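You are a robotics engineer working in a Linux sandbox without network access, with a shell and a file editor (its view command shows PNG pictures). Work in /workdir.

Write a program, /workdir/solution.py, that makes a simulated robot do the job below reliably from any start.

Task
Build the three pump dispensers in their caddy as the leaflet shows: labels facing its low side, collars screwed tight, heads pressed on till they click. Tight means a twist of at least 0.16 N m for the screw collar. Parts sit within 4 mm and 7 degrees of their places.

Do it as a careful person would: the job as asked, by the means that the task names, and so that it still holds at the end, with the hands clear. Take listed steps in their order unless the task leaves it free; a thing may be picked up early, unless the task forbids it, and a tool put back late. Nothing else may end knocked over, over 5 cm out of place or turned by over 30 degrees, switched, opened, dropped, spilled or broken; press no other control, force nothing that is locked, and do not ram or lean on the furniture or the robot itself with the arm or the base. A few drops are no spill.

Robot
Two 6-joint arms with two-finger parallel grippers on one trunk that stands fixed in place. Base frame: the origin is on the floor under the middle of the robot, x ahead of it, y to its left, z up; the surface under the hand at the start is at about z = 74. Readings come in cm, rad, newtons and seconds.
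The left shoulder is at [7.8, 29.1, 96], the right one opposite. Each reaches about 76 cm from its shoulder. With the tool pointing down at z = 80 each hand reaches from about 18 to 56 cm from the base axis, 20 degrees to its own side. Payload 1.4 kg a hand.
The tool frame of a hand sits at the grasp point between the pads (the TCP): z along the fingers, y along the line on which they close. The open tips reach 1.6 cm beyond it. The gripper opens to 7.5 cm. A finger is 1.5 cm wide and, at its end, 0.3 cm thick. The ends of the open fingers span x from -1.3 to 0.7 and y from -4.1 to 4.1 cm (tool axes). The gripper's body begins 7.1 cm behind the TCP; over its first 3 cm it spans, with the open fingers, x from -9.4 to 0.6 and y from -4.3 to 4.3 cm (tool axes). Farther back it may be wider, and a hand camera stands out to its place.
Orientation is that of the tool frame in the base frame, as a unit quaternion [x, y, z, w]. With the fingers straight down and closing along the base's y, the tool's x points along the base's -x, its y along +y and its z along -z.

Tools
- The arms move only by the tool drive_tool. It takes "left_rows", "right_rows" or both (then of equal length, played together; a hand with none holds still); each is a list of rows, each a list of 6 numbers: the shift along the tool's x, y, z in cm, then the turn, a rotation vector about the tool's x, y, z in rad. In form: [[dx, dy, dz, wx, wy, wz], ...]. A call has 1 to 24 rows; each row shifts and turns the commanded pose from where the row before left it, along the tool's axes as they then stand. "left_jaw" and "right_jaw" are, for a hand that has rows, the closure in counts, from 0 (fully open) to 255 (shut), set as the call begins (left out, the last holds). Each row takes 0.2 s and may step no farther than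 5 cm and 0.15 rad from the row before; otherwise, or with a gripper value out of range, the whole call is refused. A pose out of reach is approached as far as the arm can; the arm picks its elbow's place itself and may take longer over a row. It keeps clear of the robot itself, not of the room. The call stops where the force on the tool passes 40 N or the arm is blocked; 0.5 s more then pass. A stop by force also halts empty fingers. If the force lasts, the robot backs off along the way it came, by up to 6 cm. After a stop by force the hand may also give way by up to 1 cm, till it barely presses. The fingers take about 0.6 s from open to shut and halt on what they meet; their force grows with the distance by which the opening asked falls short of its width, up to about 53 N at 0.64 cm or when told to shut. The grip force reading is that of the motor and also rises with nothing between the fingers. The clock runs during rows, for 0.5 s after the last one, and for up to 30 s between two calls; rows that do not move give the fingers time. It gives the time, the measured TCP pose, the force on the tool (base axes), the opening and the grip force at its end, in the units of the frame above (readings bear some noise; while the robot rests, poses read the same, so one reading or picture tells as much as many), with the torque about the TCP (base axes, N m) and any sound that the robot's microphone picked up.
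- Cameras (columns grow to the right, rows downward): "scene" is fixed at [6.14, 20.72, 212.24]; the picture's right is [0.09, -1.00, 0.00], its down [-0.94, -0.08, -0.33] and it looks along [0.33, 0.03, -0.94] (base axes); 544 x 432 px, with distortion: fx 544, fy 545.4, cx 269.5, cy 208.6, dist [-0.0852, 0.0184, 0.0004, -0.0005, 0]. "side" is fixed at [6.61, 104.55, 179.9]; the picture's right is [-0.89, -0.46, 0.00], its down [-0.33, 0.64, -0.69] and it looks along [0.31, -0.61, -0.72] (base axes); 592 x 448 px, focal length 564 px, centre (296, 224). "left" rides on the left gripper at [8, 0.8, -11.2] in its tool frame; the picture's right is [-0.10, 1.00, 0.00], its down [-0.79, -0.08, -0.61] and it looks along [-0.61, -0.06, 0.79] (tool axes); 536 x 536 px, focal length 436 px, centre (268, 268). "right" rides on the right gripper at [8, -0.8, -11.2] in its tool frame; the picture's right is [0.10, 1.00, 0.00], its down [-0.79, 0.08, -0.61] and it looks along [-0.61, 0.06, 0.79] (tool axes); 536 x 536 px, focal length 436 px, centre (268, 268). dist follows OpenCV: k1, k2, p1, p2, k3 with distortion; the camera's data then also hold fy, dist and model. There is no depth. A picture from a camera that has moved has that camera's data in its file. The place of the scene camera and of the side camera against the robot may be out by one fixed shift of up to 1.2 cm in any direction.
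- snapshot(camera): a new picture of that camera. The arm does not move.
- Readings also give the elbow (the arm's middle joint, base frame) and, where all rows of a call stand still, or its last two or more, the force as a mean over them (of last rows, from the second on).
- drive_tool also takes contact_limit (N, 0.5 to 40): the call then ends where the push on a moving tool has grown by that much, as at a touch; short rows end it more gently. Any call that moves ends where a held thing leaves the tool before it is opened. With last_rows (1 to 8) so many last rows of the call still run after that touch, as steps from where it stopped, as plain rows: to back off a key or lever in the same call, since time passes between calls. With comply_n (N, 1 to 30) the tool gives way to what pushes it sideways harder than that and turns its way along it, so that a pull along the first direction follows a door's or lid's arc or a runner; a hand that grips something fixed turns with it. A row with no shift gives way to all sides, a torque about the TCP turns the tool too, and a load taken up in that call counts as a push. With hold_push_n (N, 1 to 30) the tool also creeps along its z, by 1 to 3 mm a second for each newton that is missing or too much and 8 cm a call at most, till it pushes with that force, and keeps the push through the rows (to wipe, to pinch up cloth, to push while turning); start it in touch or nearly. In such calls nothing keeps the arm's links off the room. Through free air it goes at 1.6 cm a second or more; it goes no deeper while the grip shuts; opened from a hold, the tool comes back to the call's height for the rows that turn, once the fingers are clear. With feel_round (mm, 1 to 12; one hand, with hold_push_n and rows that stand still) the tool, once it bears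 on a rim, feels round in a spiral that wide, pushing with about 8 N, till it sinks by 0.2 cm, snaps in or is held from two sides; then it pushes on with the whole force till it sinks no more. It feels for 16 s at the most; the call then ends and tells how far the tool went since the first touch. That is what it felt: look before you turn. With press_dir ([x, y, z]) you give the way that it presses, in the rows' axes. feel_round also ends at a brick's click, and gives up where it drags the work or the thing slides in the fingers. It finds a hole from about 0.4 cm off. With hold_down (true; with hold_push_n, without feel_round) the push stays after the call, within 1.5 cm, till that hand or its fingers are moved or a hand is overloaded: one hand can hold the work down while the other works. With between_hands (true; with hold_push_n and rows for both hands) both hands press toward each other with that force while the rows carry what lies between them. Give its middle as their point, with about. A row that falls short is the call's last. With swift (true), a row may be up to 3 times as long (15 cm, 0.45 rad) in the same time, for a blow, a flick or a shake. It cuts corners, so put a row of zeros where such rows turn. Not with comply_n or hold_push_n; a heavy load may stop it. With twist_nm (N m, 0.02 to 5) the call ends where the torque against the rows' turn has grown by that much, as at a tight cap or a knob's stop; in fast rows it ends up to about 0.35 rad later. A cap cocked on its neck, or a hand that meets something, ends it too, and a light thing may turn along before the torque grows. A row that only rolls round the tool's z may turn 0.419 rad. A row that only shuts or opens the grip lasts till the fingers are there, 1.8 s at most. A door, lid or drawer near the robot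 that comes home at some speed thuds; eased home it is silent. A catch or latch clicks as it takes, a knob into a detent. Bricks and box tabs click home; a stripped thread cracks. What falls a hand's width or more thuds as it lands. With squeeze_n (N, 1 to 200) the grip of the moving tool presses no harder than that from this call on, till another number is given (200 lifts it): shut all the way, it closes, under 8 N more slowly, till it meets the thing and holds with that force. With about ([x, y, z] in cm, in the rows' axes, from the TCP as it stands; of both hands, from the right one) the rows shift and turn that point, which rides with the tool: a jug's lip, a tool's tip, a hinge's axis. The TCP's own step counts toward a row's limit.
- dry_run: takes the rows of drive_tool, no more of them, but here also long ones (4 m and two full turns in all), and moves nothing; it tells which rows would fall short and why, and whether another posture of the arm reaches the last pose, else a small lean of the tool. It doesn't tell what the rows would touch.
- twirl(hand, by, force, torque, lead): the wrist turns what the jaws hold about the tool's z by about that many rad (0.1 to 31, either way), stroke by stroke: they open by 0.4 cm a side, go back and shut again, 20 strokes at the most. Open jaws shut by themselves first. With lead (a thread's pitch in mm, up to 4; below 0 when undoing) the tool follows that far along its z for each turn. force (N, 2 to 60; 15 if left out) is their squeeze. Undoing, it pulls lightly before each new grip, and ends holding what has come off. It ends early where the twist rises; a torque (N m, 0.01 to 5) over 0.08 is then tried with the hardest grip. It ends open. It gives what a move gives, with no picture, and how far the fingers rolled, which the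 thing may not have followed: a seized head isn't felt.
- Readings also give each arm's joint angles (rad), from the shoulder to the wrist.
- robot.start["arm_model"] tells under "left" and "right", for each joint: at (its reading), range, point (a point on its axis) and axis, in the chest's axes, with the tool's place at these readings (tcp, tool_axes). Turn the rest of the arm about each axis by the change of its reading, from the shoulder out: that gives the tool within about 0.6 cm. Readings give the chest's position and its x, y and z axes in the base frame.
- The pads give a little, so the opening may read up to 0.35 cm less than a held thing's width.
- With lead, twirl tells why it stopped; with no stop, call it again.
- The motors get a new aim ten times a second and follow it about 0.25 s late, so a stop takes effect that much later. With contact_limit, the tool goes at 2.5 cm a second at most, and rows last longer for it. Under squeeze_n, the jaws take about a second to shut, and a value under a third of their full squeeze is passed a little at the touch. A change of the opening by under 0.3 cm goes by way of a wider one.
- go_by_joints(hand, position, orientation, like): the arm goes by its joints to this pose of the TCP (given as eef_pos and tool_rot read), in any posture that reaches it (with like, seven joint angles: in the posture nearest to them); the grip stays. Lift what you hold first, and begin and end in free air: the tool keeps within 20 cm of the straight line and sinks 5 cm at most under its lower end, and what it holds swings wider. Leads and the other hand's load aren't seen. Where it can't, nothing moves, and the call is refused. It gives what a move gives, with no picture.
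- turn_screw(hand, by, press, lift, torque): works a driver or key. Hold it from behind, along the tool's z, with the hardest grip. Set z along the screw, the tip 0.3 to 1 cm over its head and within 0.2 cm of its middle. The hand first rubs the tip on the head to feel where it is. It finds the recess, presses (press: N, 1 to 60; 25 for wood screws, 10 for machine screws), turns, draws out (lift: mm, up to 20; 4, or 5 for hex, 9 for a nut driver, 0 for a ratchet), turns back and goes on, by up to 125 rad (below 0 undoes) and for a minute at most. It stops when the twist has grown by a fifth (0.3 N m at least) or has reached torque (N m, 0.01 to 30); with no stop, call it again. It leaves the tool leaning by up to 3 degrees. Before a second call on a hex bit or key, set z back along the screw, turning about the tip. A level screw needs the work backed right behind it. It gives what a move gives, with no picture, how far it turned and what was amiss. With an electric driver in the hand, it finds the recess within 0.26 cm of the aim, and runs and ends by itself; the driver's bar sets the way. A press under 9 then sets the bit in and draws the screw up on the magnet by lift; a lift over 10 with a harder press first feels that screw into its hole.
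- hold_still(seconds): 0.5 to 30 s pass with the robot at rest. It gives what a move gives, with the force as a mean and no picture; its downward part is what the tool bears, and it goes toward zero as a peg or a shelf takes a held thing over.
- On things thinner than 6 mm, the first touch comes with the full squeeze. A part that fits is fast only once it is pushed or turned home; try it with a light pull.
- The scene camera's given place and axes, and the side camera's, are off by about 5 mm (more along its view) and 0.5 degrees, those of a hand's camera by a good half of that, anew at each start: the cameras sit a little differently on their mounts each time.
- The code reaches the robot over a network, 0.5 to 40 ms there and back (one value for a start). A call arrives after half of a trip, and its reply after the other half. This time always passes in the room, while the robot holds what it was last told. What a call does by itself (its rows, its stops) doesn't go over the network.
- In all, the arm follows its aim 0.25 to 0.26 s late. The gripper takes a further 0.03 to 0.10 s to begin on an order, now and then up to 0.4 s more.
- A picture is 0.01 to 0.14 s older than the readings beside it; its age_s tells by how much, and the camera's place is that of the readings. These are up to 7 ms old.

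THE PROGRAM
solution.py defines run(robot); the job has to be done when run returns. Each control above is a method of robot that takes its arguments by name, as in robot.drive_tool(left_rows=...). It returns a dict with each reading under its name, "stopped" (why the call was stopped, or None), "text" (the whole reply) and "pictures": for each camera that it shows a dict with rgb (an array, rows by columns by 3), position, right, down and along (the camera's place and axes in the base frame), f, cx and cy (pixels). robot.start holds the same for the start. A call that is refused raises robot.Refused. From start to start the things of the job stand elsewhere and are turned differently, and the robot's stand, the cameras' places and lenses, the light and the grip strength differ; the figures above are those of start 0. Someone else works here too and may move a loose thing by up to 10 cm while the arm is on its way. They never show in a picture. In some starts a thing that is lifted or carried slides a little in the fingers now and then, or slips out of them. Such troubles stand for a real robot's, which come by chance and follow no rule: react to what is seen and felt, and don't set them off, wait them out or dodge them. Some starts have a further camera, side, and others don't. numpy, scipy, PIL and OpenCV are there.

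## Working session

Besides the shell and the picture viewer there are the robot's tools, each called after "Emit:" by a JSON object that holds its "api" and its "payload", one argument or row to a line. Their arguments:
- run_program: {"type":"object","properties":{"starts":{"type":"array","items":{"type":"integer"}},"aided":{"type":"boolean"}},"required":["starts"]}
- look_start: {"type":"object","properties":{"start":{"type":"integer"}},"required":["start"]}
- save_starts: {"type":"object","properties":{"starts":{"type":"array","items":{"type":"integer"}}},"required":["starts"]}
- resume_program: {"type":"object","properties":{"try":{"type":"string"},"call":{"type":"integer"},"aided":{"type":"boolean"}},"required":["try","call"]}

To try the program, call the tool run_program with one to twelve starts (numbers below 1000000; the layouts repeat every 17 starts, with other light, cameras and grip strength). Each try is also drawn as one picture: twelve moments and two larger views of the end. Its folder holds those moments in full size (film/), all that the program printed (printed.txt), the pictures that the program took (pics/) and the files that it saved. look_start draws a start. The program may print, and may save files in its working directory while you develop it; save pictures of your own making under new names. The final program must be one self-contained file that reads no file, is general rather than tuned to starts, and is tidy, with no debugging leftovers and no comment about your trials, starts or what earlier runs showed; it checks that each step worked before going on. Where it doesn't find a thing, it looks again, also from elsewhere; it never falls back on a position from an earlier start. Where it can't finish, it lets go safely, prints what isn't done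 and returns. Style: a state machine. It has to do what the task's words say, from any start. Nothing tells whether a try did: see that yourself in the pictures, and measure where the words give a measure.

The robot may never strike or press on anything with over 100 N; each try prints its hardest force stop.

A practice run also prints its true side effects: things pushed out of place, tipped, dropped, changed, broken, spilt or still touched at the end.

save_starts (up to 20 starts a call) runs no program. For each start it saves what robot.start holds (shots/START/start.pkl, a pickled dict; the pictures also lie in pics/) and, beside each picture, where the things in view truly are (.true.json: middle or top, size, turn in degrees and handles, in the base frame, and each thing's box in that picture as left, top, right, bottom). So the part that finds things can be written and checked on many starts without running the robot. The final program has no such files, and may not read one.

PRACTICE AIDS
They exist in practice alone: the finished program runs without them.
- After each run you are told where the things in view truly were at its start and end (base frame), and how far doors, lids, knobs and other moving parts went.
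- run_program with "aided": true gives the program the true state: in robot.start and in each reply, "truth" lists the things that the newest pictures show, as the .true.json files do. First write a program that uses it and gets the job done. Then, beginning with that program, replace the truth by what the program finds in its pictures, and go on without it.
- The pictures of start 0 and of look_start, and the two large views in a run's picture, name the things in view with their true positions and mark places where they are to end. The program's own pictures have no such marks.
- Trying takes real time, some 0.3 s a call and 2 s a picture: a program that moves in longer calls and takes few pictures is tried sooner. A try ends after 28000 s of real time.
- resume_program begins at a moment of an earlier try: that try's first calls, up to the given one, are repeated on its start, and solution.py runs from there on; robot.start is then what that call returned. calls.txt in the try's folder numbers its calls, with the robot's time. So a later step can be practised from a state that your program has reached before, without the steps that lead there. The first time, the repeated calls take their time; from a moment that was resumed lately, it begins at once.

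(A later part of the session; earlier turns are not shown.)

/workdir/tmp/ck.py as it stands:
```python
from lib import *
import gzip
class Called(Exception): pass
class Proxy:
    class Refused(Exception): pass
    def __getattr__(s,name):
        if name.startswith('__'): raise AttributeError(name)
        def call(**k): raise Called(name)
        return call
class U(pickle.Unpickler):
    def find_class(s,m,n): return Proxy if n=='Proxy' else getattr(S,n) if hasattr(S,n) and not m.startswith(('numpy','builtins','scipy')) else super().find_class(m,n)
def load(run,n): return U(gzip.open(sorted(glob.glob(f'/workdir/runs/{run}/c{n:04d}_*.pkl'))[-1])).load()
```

```bash
cd /workdir; cat src/p4*.py; grep -n "def take" -A32 src/p5*.py
```

```text
# ------------------------------------------------------------------------------------ belief

# The turns that leave an outline nearly as it is.
AMBIGUITIES = {'caddy': pose(turn(2, math.pi)), 'collar': pose(turn(0, math.pi), 2.2 * UP),
               **{colour: pose(turn(2, math.pi / 2)) for colour in COLOURS}}


def spread(level, height, lean, yaw):
    return np.array([level, level, height, lean, lean, yaw])


class Belief:
    """Mean and covariance of all that is uncertain."""

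    def __init__(self):
        self.x, self.P = np.zeros(0), np.zeros((0, 0))

    def allot(self, deviations, means=0.):
        cells = slice(len(self.x), len(self.x) + len(deviations))
        self.x, self.P = np.pad(self.x, (0, len(deviations))), np.pad(self.P, (0, len(deviations)))
        self.fade(cells, 0., deviations)
        self.x[cells] = means
        return cells

    def fade(self, cells, kept, deviations):
        """Keeps a share of what is known of these cells and adds new doubt."""
        self.x[cells] *= kept
        self.P[cells] *= kept
        self.P[:, cells] *= kept
        self.P[cells, cells] += np.diag(np.square(deviations))


class Evidence:
    """Errors measured along rows of twists, each group with the Jacobian of its twist.

    The errors of a group may share a bias of the given deviation.
    """

    def __init__(self, groups, bias=0.):
        self.J = np.vstack([J for J, _, _, _ in groups])
        self.M = np.zeros((len(self.J),) * 2)
        self.b = np.zeros(len(self.J))
        for k, (_, rows, errors, weights) in enumerate(groups):
            at = slice(6 * k, 6 * k + 6)
            shared = bias ** 2 / (1 + bias ** 2 * weights.sum()) * (weights @ rows)
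            gain = (rows - shared).T * weights
            self.M[at, at], self.b[at] = gain @ rows, gain @ errors

    def fuse(self, mean, P, around):
        """Kalman update of mean and P by evidence that was gathered at the state around."""
        PJ = P @ self.J.T
        gain = np.linalg.solve(np.eye(len(self.b)) + self.J @ PJ @ self.M, PJ.T).T
        P = P - gain @ self.M @ PJ.T
        return mean + gain @ (self.b + self.M @ self.J @ (around - mean)), (P + P.T) / 2


def twist_rows(axes, origin):
    """Twists about the base's origin of shifts along, and turns about, axes at an origin."""
    rows = np.zeros((6, 6))
    rows[:3, :3], rows[:3, 3:], rows[3:, 3:] = axes, cross_matrix(origin) @ axes, axes
    return rows


class Node:
    """A frame with an uncertain pose on a parent frame, or on the base."""

    def __init__(self, belief, parent=None, T=np.eye(4), deviations=np.zeros(6)):
        self.belief, self.cells = belief, belief.allot(deviations)
        self.parent, self.anchor = parent, T

    def put(self, parent, T, deviations):
        self.parent, self.anchor = parent, T
        self.belief.fade(self.cells, 0., deviations)

    def loosen(self, deviations):
        self.belief.fade(self.cells, 1., deviations)

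    def local(self, x=None):
        error = (self.belief.x if x is None else x)[self.cells]
        return pose(rotation(error[3:]) @ self.anchor[:3, :3], self.anchor[:3, 3] + error[:3])

    def frame(self, x):
        """Pose in the base frame, and the Jacobian of its twist."""
        above, J = self.parent.frame(x) if self.parent else (np.eye(4), np.zeros((6, len(x))))
        T, J = above @ self.local(x), J.copy()
        J[:, self.cells] = twist_rows(above[:3, :3], T[:3, 3])
        return T, J

    def at(self, x):
        return self.parent.at(x) @ self.local(x) if self.parent else self.local(x)

    @property
    def T(self):
        return self.at(self.belief.x)

    @property
    def p(self):
        return self.T[:3, 3]

    def root(self):
        return self.parent.root() if self.parent else self


class Thing(Node):
    """Something that can be seen, hide other things and be in the way.

    It is confirmed once a hand's camera has seen it, and doubted while it isn't where it should
    be. votes counts the evidence that its labels, its low side, its open end or its nozzle face
    as thought, and poise the evidence that it rests on the table in the way that is thought.
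    """

    def __init__(self, belief, kind, shape=None):
        super().__init__(belief)
        self.kind, self.shape = kind, shape or SHAPES[kind]
        self.located = self.confirmed = self.doubted = self.fitted = False
        self.votes, self.poise, self.viewpoints, self.failures, self.errands = 0., 1., [], 0, 0

    @property
    def middle(self):
        return apply(self.T, self.shape.middle)

    @property
    def ambiguous(self):
        return (self.poise < 1 and not self.parent
                or self.votes < 1 and self.kind in (*AMBIGUITIES, 'head'))

    def put(self, parent, T, deviations):
        super().put(parent, T, deviations)
        self.located, self.doubted = True, False

    def unsettle(self, slide, swing):
        """Doubts its pose: it may be cocked in its place, or have sunk or swung in the fingers."""
        if not isinstance(self.parent, Tool):
            lean = .07 * swing / math.sqrt(self.shape.radius)
            return self.loosen(spread(.1 * slide, .2 * slide, lean, .03 * swing))
        down, lever = self.parent.T[2, :3] * (1, 0, 1) * slide, self.local()[:3, 3] - PAD
        ways = [(*.25 * down, 0, 0, 0), (*.07 * np.cross(EYE[1], down), 0, 0, 0)]
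        ways += [(*np.cross(spin, lever), *spin) for spin in swing * EYE[:2] * [[.025], [.06]]]
        self.belief.P[self.cells, self.cells] += np.transpose(ways) @ np.array(ways)

    def spin(self, angle, doubt=0.):
        """Turns it about its own axis."""
        self.anchor = self.anchor @ spun(angle)
        way = np.r_[0, 0, 0, doubt * self.anchor[:3, 2]]
        self.belief.P[self.cells, self.cells] += np.outer(way, way)

    def attach(self, parent, deviations):
        """Changes the parent and leaves the thing where it is."""
        self.put(parent, inverse(parent.T) @ self.T if parent else self.T, deviations)


class Tool:
    """The true pose of a hand: its joints' readings and a learnt model of their errors."""

    MIDDLE = np.array([.5, .3, 1.5, 1.1, 1.57, 0])
    DRIFT = np.array([1.5, 1.5, 1.5, 2., 2., 2.5]) * 1e-3
    # Means and deviations in mrad: offset, gain, bow, sag, backlash and wind-up of each joint.
    MEANS = np.array([[0] * 6, [0] * 6, [0] * 6, [0, .8, 1.1, 8, 20, 0], [0, 0, 0, 1.8, .6, 0],
                      [-2.5, -.7, -.2, -1, -1.8, -1.8]])
    DEVIATIONS = np.array([[12, 12, 12, 40, 40, 50], [7] * 6, [7] * 6, [0, 2, 3, 8, 8, 8],
                           [0, 0, 1, 1.5, 1.5, 1.5], [1] * 6])

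    def __init__(self, belief, side):
        self.belief, self.side, self.sign = belief, side, SIDES[side]
        self.cells = belief.allot(self.DEVIATIONS.ravel() * 1e-3, self.MEANS.ravel() * 1e-3)
        self.drift = belief.allot(self.DRIFT)
        self.base = Node(belief, None, pose(turn(1, -.012), base_of(self.sign)),
                         np.array([.7, .5, .5, .008, .01, .008]))
        self.fingers = {side: Thing(belief, 'finger', FINGERS[side]) for side in FINGERS}
        self.palm, self.lens = Thing(belief, 'palm', PALM), Thing(belief, 'lens', LENS)
        for body in (self.palm, self.lens):
            body.put(self, np.eye(4), np.zeros(6))
        self.q = self.opening = self.terms = self.cache = self.balls = None

    def update(self, q, lag, opening):
        if self.q is not None:
            kept = math.exp(-norm(q - self.q) / .8)
            self.belief.fade(self.drift, kept, self.DRIFT * math.sqrt(1 - kept ** 2))
        self.q, self.opening, self.cache = q, opening, None
        strain = lag - np.clip(lag, -1.3 * FRICTION, 1.3 * FRICTION)
        load = weight_torques(self.sign, q) - STIFFNESS * strain
        self.terms = np.array([np.ones(6), np.sin(q - self.MIDDLE), 1 - np.cos(q - self.MIDDLE),
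                               load, np.tanh(load / [1, .1, .1, .05, .03, .01]),
                               np.tanh(lag / .006)])
        self.balls = self.arm_balls(q)
        for side, finger in self.fingers.items():
            finger.put(self, shift((0, side * opening / 2, 0)), np.array([0, .008, 0, 0, 0, 0]))

    def errors(self, x):
        """The joints' errors at this posture, and what carries the ideal arm onto the true one."""
        offsets = (x[self.cells].reshape(6, 6) * self.terms).sum(0) + x[self.drift]
        return offsets, self.base.local(x) @ shift(-base_of(self.sign))

    def frame(self, x):
        key = x[self.cells.start:self.base.cells.stop].tobytes()
        if self.cache is None or self.cache[0] != key:
            offsets, carry = self.errors(x)
            R, p = links(self.sign, self.q + offsets)
            axes = joint_axes(self.sign, R) @ carry[:3, :3].T
            twists = np.c_[np.cross(apply(carry, p[:6]), axes), axes].T
            J = self.base.frame(x)[1]
            J[:, self.drift] = twists
            J[:, self.cells] = np.hstack([twists * term for term in self.terms])
            self.cache = key, carry @ pose(R[5], p[6]), J
        return self.cache[1:]

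    def at(self, x):
        return self.frame(x)[0]

    @property
    def T(self):
        return self.at(self.belief.x)

    def root(self):
        return self

    def twists(self, point):
        """Shift of a point on the hand, and its turn, for each joint: 6 by 6."""
        J = self.frame(self.belief.x)[1][:, self.drift]
        return np.vstack([J[:3] - cross_matrix(point) @ J[3:], J[3:]])

    def doubt(self):
        """How far the TCP may be from where it is thought to be."""
        T, J = self.frame(self.belief.x)
        J = J[:3] - cross_matrix(T[:3, 3]) @ J[3:]
        return math.sqrt(np.trace(J @ self.belief.P @ J.T) / 3)

    def pose_at(self, q):
        offsets, carry = self.errors(self.belief.x)
        return carry @ forward(self.sign, q + offsets)

    def joints_for(self, T, excess=0.):
        offsets, carry = self.errors(self.belief.x)
        return backward(self.sign, inverse(carry) @ T, excess) - offsets

    def arm_balls(self, q):
        """Centres (..., n, 3) and radii of balls that cover the arm up to the wrist."""
        offsets, carry = self.errors(self.belief.x)
        R, p = links(self.sign, q + offsets)
        knee = p[2] + R[2] @ np.array([-ELBOW_OFFSET, 0, 0])
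        balls = [(p[1] + share * (p[2] - p[1]), 4.2) for share in (0, .25, .5, .75)]
        balls += [(p[2], 5.), (knee + 1.5 * R[2][..., 2], 4.8)]
        balls += [(knee + share * (p[3] - knee), 3.4) for share in (.3, .5, .7, .85)]
        balls += [(p[3], 4.), (p[4], 3.3), (p[4] - 3 * R[5][..., 2], 3.3)]
        balls += [(p[4] + R[3] @ [-6., 0, 0], 4.2), (p[4] + R[3] @ [-4., 0, -4], 3.)]
        centres = np.stack([centre for centre, _ in balls], -2)
        return apply(carry, centres), np.array([radius for _, radius in balls])


554:    def take(self, part, tool, grip):
555-        """The pads centre a part and set its axis square to the line on which they close."""
556-        held = inverse(tool.T) @ part.T
557-        axis, middle = held[:3, 2], apply(held, apply(grip, PAD))
558-        squared = pose(rotation(np.cross(axis, axis * (1, 0, 1))), middle * (1, 0, 1))
559-        part.put(tool, squared @ shift(-middle) @ held, IN_HAND)
560-
561-    def lose(self, thing):
562-        """Gives up a thing's place. From now on its kind may lie on the table in any way."""
563-        self.mirages += [(thing.kind, thing.p)] * (not thing.confirmed)
564-        thing.attach(None, np.zeros(6))
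565-        thing.located = thing.fitted = False
566-        self.tumbled.add(thing.kind)
567-
568-    def look(self, name, picture=None, seek=False):
569-        """Takes a picture and learns from it. Gives the study that was made of it.
570-
571-        It seeks things anew if told to, or if a hand's camera misses one that it should show.
572-        """
573-        picture = picture or self.robot.snapshot(camera=name)['pictures'][name]
574-        study = Study(self, name, picture)
575-        study.fit()
576-        for thing in study.shares:
577-            if thing.kind != 'finger' and (isinstance(thing.parent, Tool) or thing is self.let_go):
578-                study.reconsider(thing)
579-        if name not in SIDES and self.leaflet_score < .5:
580-            score, T = study.find_leaflet()
581-            if score > self.leaflet_score:
582-                self.leaflet_score = score
583-                self.one('leaflet').put(None, T, np.zeros(6))
584-        if (seek or any(t.root() is t for t in study.missing)) and study.discover():
585-            study.fit()
586-        self.belief.x, self.belief.P = study.x, study.P
```

```bash
cd /workdir; cp -r src src_v27; cat tmp/ed.py; sed -n 1,330p src/p5*.py
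```

```text
import glob
def rep(old,new,count=1):
    hits=[f for f in sorted(glob.glob('/workdir/src/*.py')) if old in open(f).read()]
    assert len(hits)==1,(len(hits),old)
    s=open(hits[0]).read();assert count==0 or s.count(old)==count,(s.count(old),old)
    open(hits[0],'w').write(s.replace(old,new))
def between(a,b,new):
    hits=[f for f in sorted(glob.glob('/workdir/src/*.py')) if a in open(f).read()]
    assert len(hits)==1,(len(hits),a)
    s=open(hits[0]).read();assert s.count(a)==1,(s.count(a),a);i=s.index(a);j=len(s) if b is None else s.index(b,i+len(a))
    open(hits[0],'w').write(s[:i]+new+s[j:])
# ------------------------------------------------------------------------------------- world

KINDS = ('green', 'blue', 'seal', 'caddy', 'brown', 'rack', 'collar', 'head', 'pump', 'leaflet')
ON_TABLE = spread(1., .01, .001, .2)
FALLEN, PROPPED = spread(1., .05, .04, .2), spread(1., 1., .15, .2)
IN_HAND = np.array([.08, .02, .08, .006, .008, .02])
SURE = 4.


def best_first(offers):
    return sorted(offers, key=lambda offer: -offer[0])


def distance_to(things, points):
    """Distance from points to the nearest of some things."""
    return np.min([np.full(len(points), 99.)] + [piece.distance(apply(inverse(thing.T), points))
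                   for thing in things for piece in thing.shape.blocks], 0)


class Sighting:
    """The part of a thing's outline that a picture should show."""

    def __init__(self, thing, points, normals, share):
        self.thing, self.points, self.normals, self.share = thing, points, normals, share


class Scenery:
    """Bodies and arms as they stand before one camera, to tell what hides what."""

    def __init__(self, view, bodies, arms, x):
        self.view = view
        self.pieces = [(body, piece, T) for body in bodies for T in [body.at(x)]
                       for piece in body.shape.pieces]
        self.middles = np.array([apply(T, piece.middle) for _, piece, T in self.pieces]) - view.p
        self.radii = np.array([piece.radius for _, piece, _ in self.pieces]) + .12
        self.balls = np.reshape([arm.balls[0] for arm in arms], (-1, 3)) - view.p
        self.ball_radii = np.ravel([arm.balls[1] for arm in arms])

    def mask(self, border):
        """Pixels that show the bodies, the arms or the picture's rim."""
        view = self.view
        mask = np.ones(view.size[::-1], np.float32)
        mask[1:-1, 1:-1] = 0
        for _, piece, T in self.pieces:
            corners = apply(T, piece.points)
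            if view.depth(corners).min() > .5:
                pixels = np.clip(view.project(corners), -9999, 9999).astype(np.int32)
                cv2.fillConvexPoly(mask, cv2.convexHull(pixels), 1)
        for centre, radius in zip(self.balls + view.p, self.ball_radii):
            if view.depth(centre) > radius:
                pixel = tuple(int(v) for v in view.project(centre))
                cv2.circle(mask, pixel, int(radius * view.scale(centre)), 1, -1)
        return cv2.dilate(mask, np.ones((2 * border + 1,) * 2))

    def hides(self, points, colour, owner=None):
        """Which points lie out of view, behind another body or before one of their own colour."""
        rays = points - self.view.p
        lengths = (rays * rays).sum(1)[:, None]
        along = np.clip(rays @ self.balls.T / lengths, 0, 1)
        miss = (self.balls ** 2).sum(1) - 2 * along * (rays @ self.balls.T) + along ** 2 * lengths
        bad = (miss < self.ball_radii ** 2).any(1) | ~self.view.inside(self.view.project(points))
        miss = (self.middles ** 2).sum(1) - np.maximum(rays @ self.middles.T, 0) ** 2 / lengths
        for k in np.flatnonzero((miss < self.radii ** 2).any(0)):
            body, piece, T = self.pieces[k]
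            if body is not owner:
                entry = piece.hit((self.view.p - T[:3, 3]) @ T[:3, :3], rays @ T[:3, :3], .12)
                bad |= entry < (np.inf if body.shape.colour == colour else 1)
        return bad


class Study:
    """Fits the outlines of all known things to one picture."""

    def __init__(self, world, name, picture):
        self.world, self.picture, self.camera = world, picture, world.cameras[name]
        self.x, self.P = world.belief.x, world.belief.P
        self.qualities, self.firmness, self.shares = {}, {}, {}
        self.photo = Photo(picture['rgb'], self.table_colour(name), name in SIDES)

    @property
    def view(self):
        return View(self.picture, self.camera.at(self.x))

    @property
    def bodies(self):
        return self.world.bodies(self.camera)

    @property
    def clear(self):
        """The things that show. A sliver of a small part isn't enough to believe in it."""
        return [thing for thing, quality in self.qualities.items() if quality > .45 and (
            thing.confirmed or thing.kind not in SMALL or quality * self.shares.get(thing, 1) > .5)]

    @property
    def missing(self):
        return [thing for thing, share in self.shares.items()
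                if share > .6 and self.qualities.get(thing, 0) < .35]

    def scenery(self, bodies):
        arms = [tool for tool in self.world.tools.values() if tool is not self.camera.parent]
        return Scenery(self.view, bodies, arms, self.x)

    def table_colour(self, name):
        """The commonest colour where the picture should show the table round the parts."""
        view = self.view
        columns, rows = grid(np.arange(4, view.size[0], 10), np.arange(4, view.size[1], 10))
        spots = view.on_level(np.c_[columns, rows], TABLE)
        anchors = [t.p for t in self.world.things if t.located and t.root() is t]
        near = norm(spots[:, None] - np.array(anchors or [(42, 5, TABLE), (42, 40, TABLE)]), axis=2)
        use = (near.min(1) < 20) & (self.scenery(self.bodies).mask(3)[rows, columns] == 0)
        if use.sum() > 40 or name not in self.world.table_colours:
            pixels = self.picture['rgb'][rows, columns]
            self.world.table_colours[name] = commonest_colour(pixels[use] if use.any() else pixels)
        return self.world.table_colours[name]

    def sight(self, things):
        view, scenery, sightings = self.view, self.scenery(self.bodies), []
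        for thing in things:
            T = thing.at(self.x)
            middle = apply(T, thing.shape.middle)
            scale = view.scale(middle)
            if view.depth(middle) < 3 or not view.inside(view.project(middle),
                                                         -1.5 * thing.shape.radius * scale):
                continue
            points, normals = outline(thing.shape, T, view, np.clip(.12 * scale, 1., 3.))
            shown = ~scenery.hides(apply(T, points), thing.shape.colour, thing)
            if thing.kind == 'finger':
                shown &= points[:, 2] > -4.5
            if shown.sum() >= min(40, max(12, .35 * len(shown))):
                share = shown.mean() * (1.5 if thing.kind == 'seal' and thing.fitted else 1)
                share = max(share, shown.sum() / 100 * (thing.kind == 'pump'))
                sightings.append(Sighting(thing, points[shown], normals[shown], share))
        return sightings

    def measure(self, sighting):
        """View, Jacobian, points in the base frame and slopes of a sighting as things stand."""
        (T, J), (eye, J_eye) = sighting.thing.frame(self.x), self.camera.frame(self.x)
        view, points = View(self.picture, eye), apply(T, sighting.points)
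        return view, J - J_eye, points, view.slopes(points, sighting.normals)

    def roughly(self, sighting, blocked):
        """Searches for an outline as far off as it may be, and moves the state toward it."""
        thing = sighting.thing
        view, J, points, _ = self.measure(sighting)
        middle = points.mean(0)
        rows = view.slopes(np.array([middle, middle]), np.eye(2))
        slack = 1.5 + .15 * view.scale(middle)
        doubt = rows @ J @ self.P @ J.T @ rows.T + slack ** 2 * np.eye(2)
        window = min(3.5 * math.sqrt(np.linalg.eigvalsh(doubt)[1]), 90)
        blocked = 0 * blocked if thing.kind == 'finger' else blocked
        shifts, scores = self.photo.search(thing.shape.colour, view.project(points),
                                           sighting.normals, window, blocked)
        odds = np.einsum('ij,jk,ik->i', shifts, np.linalg.inv(doubt), shifts)
        best = (scores - .008 * odds).argmax()
        if scores[best] < .25:
            return False
        strengths, ways = np.linalg.eigh(sighting.normals.T @ sighting.normals / len(points))
        weights = np.minimum(4 * strengths, 1) ** 2 / (slack + window / 14) ** 2
        evidence = Evidence([(J, ways.T @ rows, ways.T @ shifts[best], weights)])
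        self.x, self.P = evidence.fuse(self.x, self.P, self.x)
        return True

    def finely(self, sightings, reaches):
        """One round of the fit to the edges, from the state that was known before the picture."""
        groups, scales = [], []
        for sighting, reach in zip(sightings, reaches):
            view, J, points, rows = self.measure(sighting)
            errors, clear = self.photo.edges(sighting.thing.shape.colour, view.project(points),
                                             sighting.normals, reach)
            noise = math.hypot(.4, .03 * view.scale(points.mean(0)))
            agreeing = (clear > .3) & (abs(errors) < 2 * noise)
            chance = .2 * (sighting.thing.shape.colour in self.photo.glossy)
            self.qualities[sighting.thing] = (agreeing.mean() - chance) / (1 - chance)
            _, ways = np.linalg.eigh(sighting.normals.T @ sighting.normals)
            across = (sighting.normals @ ways) ** 2
            self.firmness[sighting.thing] = (agreeing @ across / across.sum(0)).min()
            groups.append((J, rows, errors, clear * min(1., 30 / len(points)) / noise ** 2))
            scales.append(max(.6 * reach, 2 * noise))
        around = self.x
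        for narrowing in (1., .7, .5):
            weighed = []
            for (J, rows, errors, weights), scale in zip(groups, scales):
                left = (errors - rows @ (J @ (self.x - around))) / (narrowing * scale)
                weighed.append((J, rows, errors, weights / (1 + left ** 2) ** 2))
            belief = self.world.belief
            self.x, self.P = Evidence(weighed, BLEED).fuse(belief.x, belief.P, around)

    def match(self):
        """Fits all that the picture should show."""
        belief, tool = self.world.belief, self.camera.parent
        self.x, self.P, self.qualities, self.firmness = belief.x, belief.P, {}, {}
        hand = [tool.palm, *tool.fingers.values()] if tool else []
        things = [t for t in self.world.things if t.located and t.kind != 'leaflet']
        if tool and tool.opening > 1.5 and not any(t.parent is tool for t in things):
            things = hand[1:] + things
        blocked = self.scenery(hand or [self.world.trunk]).mask(3)
        expected = self.sight(things)
        self.shares = {s.thing: s.share for s in expected}
        found = [s.thing for s in expected if self.roughly(s, blocked)]
        for _ in range(3):
            sightings = self.sight(found)
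            if not sightings:
                break
            reaches = []
            for sighting in sightings:
                _, J, _, rows = self.measure(sighting)
                doubt = np.einsum('ij,jk,ik->i', rows, J @ self.P @ J.T, rows).max()
                reaches.append(np.clip(2 * math.sqrt(doubt), 4, 12))
            while max(reaches) > 4:
                self.finely(sightings, reaches)
                reaches = np.maximum(.6 * np.array(reaches), 4)
            self.finely(sightings, reaches)
            sightings = self.sight(found) or sightings
            self.qualities = {}
            for _ in range(2):
                self.finely(sightings, [2.5] * len(sightings))
            found = [s.thing for s in sightings if self.qualities[s.thing] > .35]
            if len(found) == len(sightings):
                return
        if not found:
            self.x, self.P, self.qualities = belief.x, belief.P, {}

    def reconsider(self, part):
        """Takes a part to have slid in the fingers, or in its place, if it then fits better."""
        belief, faint = self.world.belief, part.shape.colour == 'white'
        for slide, swing in ((1.5, 0), (1, 1), (3, 3)):
            firm = self.firmness.get(part, 0)
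            if firm > (.65 if faint else .8):
                return
            if swing and part.kind in SMALL and self.qualities.get(part, 0) > .55:
                return
            before = belief.P.copy(), self.x, self.P, self.qualities, self.firmness
            part.unsettle(slide, swing)
            self.match()
            if self.firmness.get(part, 0) < max(firm + (.2 if faint else .15), .5):
                belief.P, self.x, self.P, self.qualities, self.firmness = before
            elif swing:
                return
            else:
                belief.x, belief.P = self.x, self.P

    # ---- what the outline alone doesn't tell

    def label_vote(self, bottle):
        """Above 0 if the faces that should bear labels are light in the middle, and no others."""
        view, scenery, vote = self.view, self.scenery(self.bodies), 0.
        x, z = grid(np.linspace(-1.1, 1.1, 5), (3.3, 4.7, 5.4, 6.1, 6.9, 7.6, 8.8))
        for face in range(4):
            T = bottle.at(self.x) @ spun(face * math.pi / 2)
            points = apply(T, np.c_[x, 0 * x - 2.55, z])
            ray = points.mean(0) - view.p
            facing = T[:3, 1] @ ray / norm(ray)
            if facing > .2 and not scenery.hides(points, None, bottle).any():
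                light = sample(self.photo.light, view.project(points)).reshape(5, -1).mean(0)
                contrast = math.log(light[1:-1].mean() / light[[0, -1]].mean())
                weight = min(facing * view.scale(points.mean(0)) / 3, 1.5)
                vote += (-1) ** face * weight * np.clip((contrast - .3) / .2, -1, 1)
        return vote

    def end_vote(self, collar):
        """Above 0 if the end in sight is as it should be: a broad ring on top, else a thin rim."""
        view, T = self.view, collar.at(self.x)
        ray = view.p - apply(T, collar.shape.middle)
        facing = T[:3, 2] @ ray / norm(ray)
        z = collar.shape.height * (facing > 0)
        rings = np.array([apply(T, ring(z, radius)) for radius in (.6, 1.04, 1.38)])
        shown = ~self.scenery(self.bodies).hides(rings[2], None, collar)
        if shown.mean() < .5:
            return 0.
        light = np.log(sample(self.photo.light, view.project(rings)) + .02)
        hole, rim = np.median(abs(np.diff(light[:, shown], axis=0)), axis=1)
        weight = ramp(abs(facing) * view.scale(T[:3, 3]), 5, 12)
        return np.sign(facing) * weight * np.clip(math.log((hole + .03) / (rim + .03)) - .6, -1, 1)

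    def attitude_vote(self, part):
        """Above 0 if a part fits better as it rests than in any other way. Gives that way too."""
        T, scenery = part.at(self.x), self.scenery([b for b in self.bodies if b is not part])
        pixel, rivals = self.view.project(apply(T, part.shape.middle)), [(0., None)]
        for quality, other in self.fits(part.kind, pixel, scenery, scenery.mask(1)):
            _, across, along = np.diag(T.T @ other)[:3]
            if (abs(along) if part.kind == 'collar' else along) < .97 or (
                    part.kind == 'head' and across < 0 and abs(T[2, 2]) < .9):
                rivals.append((quality, other))
        quality, rival = best_first(rivals)[0]
        own, _ = self.settle(part.shape, T, scenery, not part.shape.rests(T))
        return (own - quality) / .15, rival

    def fills(self, thing):
        """Whether a thing's colour shows all over its place, be its outline clear or not."""
        piece = thing.shape.pieces[0]
        points = apply(thing.at(self.x), piece.middle + .7 * (piece.points - piece.middle))
        shown = ~self.scenery(self.bodies).hides(points, None, thing)
        colours = sample(self.photo.map(thing.shape.colour), self.view.project(points))
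        return colours.ravel() @ shown > .75 * shown.sum()

    def side_vote(self, caddy):
        """Above 0 if the caddy fits better as it is than turned round."""
        T, scenery = caddy.at(self.x), self.scenery([b for b in self.bodies if b is not caddy])
        kept, turned = (self.settle(caddy.shape, T @ spun(yaw), scenery)[0] for yaw in (0, math.pi))
        return (kept - turned) / .15 if min(kept, turned) > .1 else 0.

    def nozzle_scores(self, head, yaws):
        """How well a dark bar with two sharp edges shows at each turn, and if it should show."""
        view, T = self.view, head.at(self.x)
        bars = np.linspace((0, -1.8, 1.66), (0, -4, 1.6), 10) @ np.swapaxes(turn(2, yaws), 1, 2)
        eye, points = apply(inverse(T), view.p), bars.reshape(-1, 3)
        shown = ~self.scenery(self.bodies).hides(apply(T, points), 'dark', head)
        for piece in head.shape.pieces[:2]:
            shown &= np.isinf(piece.hit(eye, points - eye, .15))
        shown, pixels = shown.reshape(len(yaws), -1), view.project(apply(T, bars))
        across = (pixels[:, -1:] - pixels[:, :1])[..., ::-1] * (1, -1)
        across /= norm(across, axis=2, keepdims=True) + 1e-9
        widths = np.linspace(.3, .51, 4)[:, None, None, None] * view.scale(T[:3, 3])
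        outer, inner = (sample(self.photo.light, [pixels + side * (widths + step) * across
                                                  for side in (1, -1)]) + .05
                        for step in (1.5, -1.5))
        bar = ramp((outer / inner).max(1).min(0), 1.1, 1.5) * sample(self.photo.map('dark'), pixels)
        return (shown * bar).sum(1) / np.maximum(shown.sum(1), 4), shown.sum(1) > 5

    def find_nozzle(self, head):
        """Turns a head the way in which its nozzle shows. Tells if it did."""
        yaws = wrap(np.radians(np.arange(0, 360, 2)))
        scores, shown = self.nozzle_scores(head, yaws)
        if scores.max() < .55:
            head.votes = float(self.qualities.get(head, 0) > .8) if shown[0] else head.votes
            return False
        best = yaws[(scores - .02 * abs(yaws)).argmax()]
        peak = np.maximum(scores - .6 * scores.max(), 0) * (abs(wrap(yaws - best)) < .3)
        yaw, head.votes = best + peak @ wrap(yaws - best) / peak.sum(), 1.
        if abs(yaw) > .06:
```

```bash
cd /workdir; sed -n 330,625p src/p5*.py; cat tmp/t_spin.py
```

```text
        if abs(yaw) > .06:
            head.spin(yaw, .1)
        return abs(yaw) > .06

    def fit(self):
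        """Matches the outlines, and once more if a close view shows a head turned otherwise."""
        self.match()
        heads = [t for t in self.shares if t.kind == 'head' and not isinstance(t.root(), Tool)]
        if self.camera.parent and any([self.find_nozzle(head) for head in heads]):
            self.match()

    # ---- things that aren't where they were, or were never seen

    def settle(self, shape, T, scenery, propped=False):
        """Quality and pose of the fit of a shape on the table, or on anything if propped."""
        view, quality = self.view, 0.
        scale, free = view.scale(T[:3, 3]), np.array([1, 1, propped, propped, propped, 1])
        for reach in np.maximum(np.array([1, .8, .6, .3] * propped + [.5, .2, 0]) * scale, 2):
            points, normals = outline(shape, T, view, np.clip(.15 * scale, 1., 4.))
            points, middle = apply(T, points), apply(T, shape.middle)
            shown = ~scenery.hides(points, shape.colour)
            if shown.sum() < max(12, .45 * len(shown)):
                return 0., T
            points, normals, share = points[shown], normals[shown], shown.mean()
            pixels = view.project(points)
            errors, clear = self.photo.edges(shape.colour, pixels, normals, reach)
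            rows = view.slopes(points, normals) @ twist_rows(EYE, middle) * free
            weights = clear / (1 + (errors / (.6 * reach)) ** 2) ** 2
            damping = np.diag([1, 1, 1, 20, 20, 20]) * (1 + propped * scale)
            step = np.linalg.solve((rows.T * weights) @ rows + damping, rows.T @ (weights * errors))
            T = pose(rotation(step[3:]), middle + step[:3]) @ shift(-middle) @ T
            noise = math.hypot(.4, .03 * scale)
            agreeing = clear * np.exp(-((errors - rows @ step) / (2 * noise)) ** 2)
            ground = sample(self.photo.map('table'), pixels + normals * (2.5 + .4 * scale)).mean()
            quality = agreeing.mean() * ramp(ground + .2 * propped, .05, .25) * ramp(share, 0, .7)
        return quality - .04 * (T[2, 2] < .9) - .08 * propped, T

    def guesses(self, shape, fall, pixel, blocked, lift=0.):
        """Scores and poses of the likeliest ways for a shape in one attitude to cover a patch."""
        view, found = self.view, []
        centre = view.on_level(pixel, apply(shape.resting(UP, 0, fall), shape.middle)[2] + lift)
        if not 15 < norm(centre[:2]) < 115:
            return []
        window = (.5 + .35 * shape.radius) * view.scale(centre)
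        period = shape.period if abs(fall[2, 2]) > .99 else 2 * math.pi
        for yaw in np.arange(0, period or .1, math.pi / 12):
            T = shift(lift * UP) @ shape.resting(centre, yaw, fall)
            points, normals = outline(shape, T, view, 1 + window / 14)
            if len(points):
                shifts, scores = self.photo.search(shape.colour, view.project(apply(T, points)),
                                                   normals, window, blocked)
                moved = view.on_level(pixel + shifts[scores.argmax()], centre[2]) - centre
                found.append((scores.max(), shift(moved) @ T))
        return [guess for guess in best_first(found)[:2] if guess[0] > .25]

    def propped_fits(self, shape, falls, pixel, scenery, blocked, props):
        """Qualities and poses of a part that leans or lies on one of the props."""
        if distance_to(props, self.view.on_level(pixel, TABLE + 4)[None]) > shape.radius + 2:
            return []
        starts = best_first(guess for fall in falls + shape.props for lift in (.5, 4)
                            for guess in self.guesses(shape, fall, pixel, blocked, lift))
        fits = [self.settle(shape, T, scenery, True) for _, T in starts[:6]]
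        return [(quality, T) for quality, T in fits for points in [apply(T, shape.points)]
                if points[:, 2].min() > TABLE - 1.5 and distance_to(props, points).min() < 3]

    def fits(self, kind, pixel, scenery, blocked):
        """Qualities and poses of the ways in which a thing may explain a patch of its colour."""
        world, shape = self.world, SHAPES[kind]
        tumbled = kind in world.tumbled and bool(shape.falls)
        props = [t for t in world.things if t.located and t.kind not in (kind, 'leaflet')
                 and (t.fitted or t.kind not in SMALL) and not isinstance(t.parent, Tool)]
        falls = [EYE] * (kind != 'pump') + shape.falls * tumbled
        starts = [T for fall in falls for _, T in self.guesses(shape, fall, pixel, blocked)]
        starts += [T @ AMBIGUITIES[kind] for T in starts[:1] if kind == 'caddy']
        solids = [t for t in props if kind in SMALL and not t.doubted]
        fits = [(quality, T) for quality, T in (self.settle(shape, T, scenery) for T in starts)
                if distance_to(solids, apply(T, shape.points)).min() > -.8]
        if tumbled and self.camera.parent and all(quality < .75 for quality, _ in fits):
            fits += self.propped_fits(shape, falls, pixel, scenery, blocked, props)
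        return [(quality, T) for quality, T in fits if self.camera.parent or not any(
            kind == seen and norm(T[:3, 3] - spot) < 2.5 for seen, spot in world.mirages)]

    def overrules(self, thing, T, quality):
        """Whether a pose that was found anew replaces the one that a thing had."""
        if not thing.located:
            return True
        before = self.qualities.get(thing, 0)
        if thing.confirmed and not self.camera.parent:
            return norm(thing.middle - apply(T, thing.shape.middle)) > 2 and before < .5
        return quality > before + .05 and (
            before < .5 or thing.kind == 'head' and gap(thing.T, T)[1] > .4)

    def patches(self, shape, blocked):
        """Middles of the patches of a shape's colour that are about its size, the largest first."""
        view = self.view
        mask = ((self.photo.map(shape.colour) > .5) & (blocked == 0)).astype(np.uint8)
        mask = cv2.morphologyEx(mask, cv2.MORPH_CLOSE, np.ones((3, 3)))
        _, _, stats, pixels = cv2.connectedComponentsWithStats(mask)
        for area, pixel in best_first(zip(stats[1:, 4], pixels[1:]))[:16]:
            scale = view.scale(view.on_level(pixel, TABLE + max(shape.middle[2], 1)))
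            if shape.radius * scale > 3.5 and .15 < area / scale ** 2 / shape.area < 5:
                yield tuple(pixel)

    def discover(self):
        """Looks for parts that the fit doesn't explain. Tells if it placed any.

        Parts may touch each other, so what is left of a patch is looked at again.
        """
        world, changed = self.world, False
        kept = {t for t in self.bodies if t.root() is not t or t.kind in ('leaflet', 'trunk')
                or self.qualities.get(t, 0) > .8}
        for kinds in (('green',), ('blue',), ('caddy',), ('rack',), ('brown',), ('seal',),
                      ('collar', 'head'), ('pump',)):
            tried, count = set(), 0
            while count < len(kept) and any(t not in kept for t in world.things if t.kind in kinds):
                scenery = self.scenery([b for b in self.bodies if b in kept
                                        or b.kind not in kinds and self.qualities.get(b, 0) > .5])
                blocked, count = scenery.mask(1), len(kept)
                for pixel in [p for p in self.patches(SHAPES[kinds[0]], blocked) if p not in tried]:
                    tried.add(pixel)
                    fits = best_first((*fit, kind) for kind in kinds
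                                      for fit in self.fits(kind, np.array(pixel), scenery, blocked))
                    quality, T, kind = fits[0] if fits else (0, None, None)
                    thing = quality > .5 and world.owner(kind, T, kept, self.qualities)
                    if thing and self.overrules(thing, T, quality):
                        world.stand(thing, T)
                        self.x[thing.cells], self.qualities[thing], changed = 0, quality, True
                    if thing:
                        kept.add(thing)
        return changed

    def find_leaflet(self):
        """The leaflet is the board of paper whose lower edges border on the table."""
        view, table = self.view, self.photo.map('table')
        rise = np.array([0, .507, .862])
        marks = [((x, 0, 0), rise, (0, -1.5, 0)) for x in np.linspace(-20, 20, 14)]
        marks += [(side * 21.2 * EYE[0] + up * rise, -side * EYE[0], 1.8 * side * EYE[0])
                  for side in (1, -1) for up in (1, 3, 5, 7, 9, 11, 13)]
        edge, inward, outward = (np.array(column, float) for column in zip(*marks))
        paper = cv2.dilate(cv2.blur(self.photo.map('paper'), (3, 3)), np.ones((3, 3)))
        x, y = grid(np.arange(0, 100.), np.arange(-60, 100.))
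        spots = np.c_[x, y, 0 * x + TABLE][np.hypot(x, y) > 50]
        pixels = view.project(spots)[None]
        rim = np.prod([sample(cv2.blur(m, (9, 9)), pixels)[0] for m in (paper, table)], 0)
        spots, best = spots[(rim > .1) & view.inside(pixels[0])], (0, None)
        for yaw in np.radians(np.arange(-170, -9, 3)) if len(spots) else ():
            inner, outer = (view.project(spots[:, None] + points @ turn(2, yaw).T)
                            for points in (edge + inward, edge + outward))
            found = sample(paper, inner) * sample(table, outer) * view.inside(outer)
            scores = found[:, :14].mean(1) * found[:, 14:].mean(1)
            if scores.max() > best[0]:
                best = scores.max(), standing(spots[scores.argmax()], yaw)
        return best


class World:
    """All that is known of the room."""

    def __init__(self, robot):
        self.robot, self.belief = robot, Belief()
        self.tools = {side: Tool(self.belief, side) for side in SIDES}
        self.things = [Thing(self.belief, kind) for kind in KINDS
                       for _ in range(3 if kind in ('seal', 'pump', 'collar', 'head') else 1)]
        self.trunk = Thing(self.belief, 'trunk', TRUNK)
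        self.trunk.located = True
        self.cameras, self.table_colours, self.leaflet_score = {}, {}, .25
        self.tumbled, self.footprints, self.mirages, self.let_go = set(), [], [], None
        for name, picture in robot.start['pictures'].items():
            axes = np.array([picture['right'], picture['down'], picture['along']], float).T
            left, _, right = np.linalg.svd(axes)
            T, parent = pose(left @ right, picture['position']), self.tools.get(name)
            if parent:
                T = inverse(read_pose(robot.start, name)) @ T
            deviations = [.35, .2, .4, .006, .006, .006] if parent else [.9] * 3 + [.01] * 3
            self.cameras[name] = Node(self.belief, parent, T, np.array(deviations))

    def all(self, kind):
        return [t for t in self.things if t.kind == kind]

    def one(self, kind):
        return self.all(kind)[0]

    def bodies(self, camera):
        """All that may hide something from this camera."""
        hands = [b for tool in self.tools.values() for b in (tool.palm, *tool.fingers.values())]
        lenses = [tool.lens for tool in self.tools.values() if tool is not camera.parent]
        return [t for t in self.things if t.located] + hands + lenses + [self.trunk]

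    def owner(self, kind, T, taken, qualities):
        """Which thing of this kind most likely is the one seen at T."""
        def rank(thing):
            if not thing.located:
                return 20
            away = norm(thing.middle - apply(T, thing.shape.middle))
            if away > 2.5 and qualities.get(thing, 0) > .5:
                return math.inf
            return away if away < 2.5 or thing.doubted else 20 + away if away < 13 else math.inf
        free = [t for t in self.all(kind) if t not in taken and rank(t) < math.inf]
        return min(free, key=rank, default=None)

    def question(self, thing):
        """Forgets how a thing faces and, if it may have tumbled, how it rests."""
        upright = thing.kind not in self.tumbled
        thing.votes = SURE * (upright and thing.kind == 'collar')
        thing.poise = float(upright or not thing.shape.falls)

    def stand(self, thing, T):
        """Takes a thing to rest on the table at T, in place of whatever was thought there."""
        middle = apply(T, thing.shape.middle)
        for other in self.things:
            if other.located and other.root() is other and norm(other.middle - middle) < 1.8:
                other.located = False
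        if not any(other.located and other.parent is thing for other in self.things):
            self.question(thing)
        elif gap(thing.T, T)[1] > math.pi / 2:
            T = T @ spun(math.pi)
        flat = ON_TABLE if abs(T[2, 2]) > .99 else FALLEN
        thing.put(None, T, flat if thing.shape.rests(T) else PROPPED)
        thing.confirmed, thing.viewpoints = False, thing.viewpoints[-2:]
        if thing.kind == 'rack':
            for pump, x in zip(self.all('pump'), RACK_HOLES):
                if not pump.located and 'pump' not in self.tumbled:
                    pump.put(thing, shift((x, 0, RACK_TOP)), spread(.08, .02, .008, 0))

    def take(self, part, tool, grip):
        """The pads centre a part and set its axis square to the line on which they close."""
        held = inverse(tool.T) @ part.T
        axis, middle = held[:3, 2], apply(held, apply(grip, PAD))
        squared = pose(rotation(np.cross(axis, axis * (1, 0, 1))), middle * (1, 0, 1))
        part.put(tool, squared @ shift(-middle) @ held, IN_HAND)

    def lose(self, thing):
        """Gives up a thing's place. From now on its kind may lie on the table in any way."""
        self.mirages += [(thing.kind, thing.p)] * (not thing.confirmed)
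        thing.attach(None, np.zeros(6))
        thing.located = thing.fitted = False
        self.tumbled.add(thing.kind)

    def look(self, name, picture=None, seek=False):
        """Takes a picture and learns from it. Gives the study that was made of it.

        It seeks things anew if told to, or if a hand's camera misses one that it should show.
        """
        picture = picture or self.robot.snapshot(camera=name)['pictures'][name]
        study = Study(self, name, picture)
        study.fit()
        for thing in study.shares:
            if thing.kind != 'finger' and (isinstance(thing.parent, Tool) or thing is self.let_go):
                study.reconsider(thing)
        if name not in SIDES and self.leaflet_score < .5:
            score, T = study.find_leaflet()
            if score > self.leaflet_score:
                self.leaflet_score = score
                self.one('leaflet').put(None, T, np.zeros(6))
        if (seek or any(t.root() is t for t in study.missing)) and study.discover():
            study.fit()
        self.belief.x, self.belief.P = study.x, study.P
        for thing in study.missing:
            thing.doubted |= name in SIDES or thing.root() is thing
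        for thing in study.clear:
            thing.doubted &= name not in SIDES and thing.root() is not thing
            if name in SIDES:
                self.confirm(thing, study)
        return study

    def confirm(self, thing, study):
        """Notes what a close view tells beyond a thing's pose."""
        if thing.root() is thing and not thing.confirmed and thing.kind != 'leaflet':
            self.footprints += list(apply(thing.T, thing.shape.points[::5])[:, :2])
        thing.confirmed = True
        if thing.poise < 1 and not thing.parent:
            vote, rival = study.attitude_vote(thing)
            poise = thing.poise + min(vote + .25, 1 if thing.shape.rests(thing.T) else .5)
            if poise < 0 and rival is not None:
                self.stand(thing, rival)
                thing.poise, thing.doubted = -poise, True
                return
            thing.poise = poise
        if thing.kind in AMBIGUITIES and thing.votes < SURE:
            tests = {'caddy': study.side_vote, 'collar': study.end_vote}
            thing.votes += tests.get(thing.kind, study.label_vote)(thing)
            if thing.votes < 0:
                thing.anchor, thing.votes = thing.anchor @ AMBIGUITIES[thing.kind], -thing.votes
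                if isinstance(thing.parent, Tool):
                    raise Setback('the %s in the hand faces another way' % thing.kind)


def read_pose(reply, side):
    R = Rotation.from_quat(reply[side + '_tool_rot']).as_matrix()
    return pose(R, reply[side + '_eef_pos'])


def read_joints(reply, side):
    return np.delete(np.array(reply[side + '_joint angles'], float), 2)


from ck import *
from replay import events, decode, records
import os
runs=sys.argv[1:]
res={0:[],.1:[]}
for run in runs:
    R=records(run);E=events(run)
    for f in sorted(glob.glob(f'/workdir/runs/{run}/c*_approach.pkl')):
        n0=int(os.path.basename(f)[1:5]);b=U(gzip.open(f)).load()
        if b.plan.part.kind!='head' or not b.plan.place.entry: continue
        o=[]
        for doubt in res:
            b=U(gzip.open(f)).load();w=b.world;h=b.plan.part;looks=-1
            get=lambda i:None if i is None else w.tools[i] if isinstance(i,str) else w.things[i]
            for n,state,op,*a in E:
                if n<n0 or n==n0 and state!='approach': continue
                if state not in('approach','grasp','align'): break
                if op=='update': w.tools[a[0]].update(*a[1:])
                elif op=='loosen': get(a[0]).loosen(a[1])
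                elif op=='take': w.take(get(a[0]),get(a[1]),a[2]);h.spin(0,doubt);looks=0
                elif op=='look':
                    n+=not a[1]
                    try: st=w.look(a[0],decode(R[n][2]['pictures'][a[0]]),a[2])
                    except S.Setback: break
                    tr=[t for t in R[n][2].get('truth',[]) if t['name']=='pump head' and np.linalg.norm(np.array(t['centre'])-h.middle)<3]
                    if looks>=0 and tr: last=(np.degrees(S.wrap(S.yaw_of(h.T)-np.radians(tr[0]['yaw']))),np.degrees(S.lean_of(h.T))-tr[0].get('tilt',0),st.qualities.get(h,-1));looks+=1
            if looks>0: res[doubt].append(last);o.append('%5.1f %5.1f %.2f'%last)
        if o and max(abs(np.array([r[-1][:2] for r in res.values()])).ravel())>2: print(run,n0,*o,sep=' | ',flush=True)
for d,r in res.items(): r=np.array(r);print(d,len(r),np.sqrt((r[:,:2]**2).mean(0)),r[:,2].mean())
```

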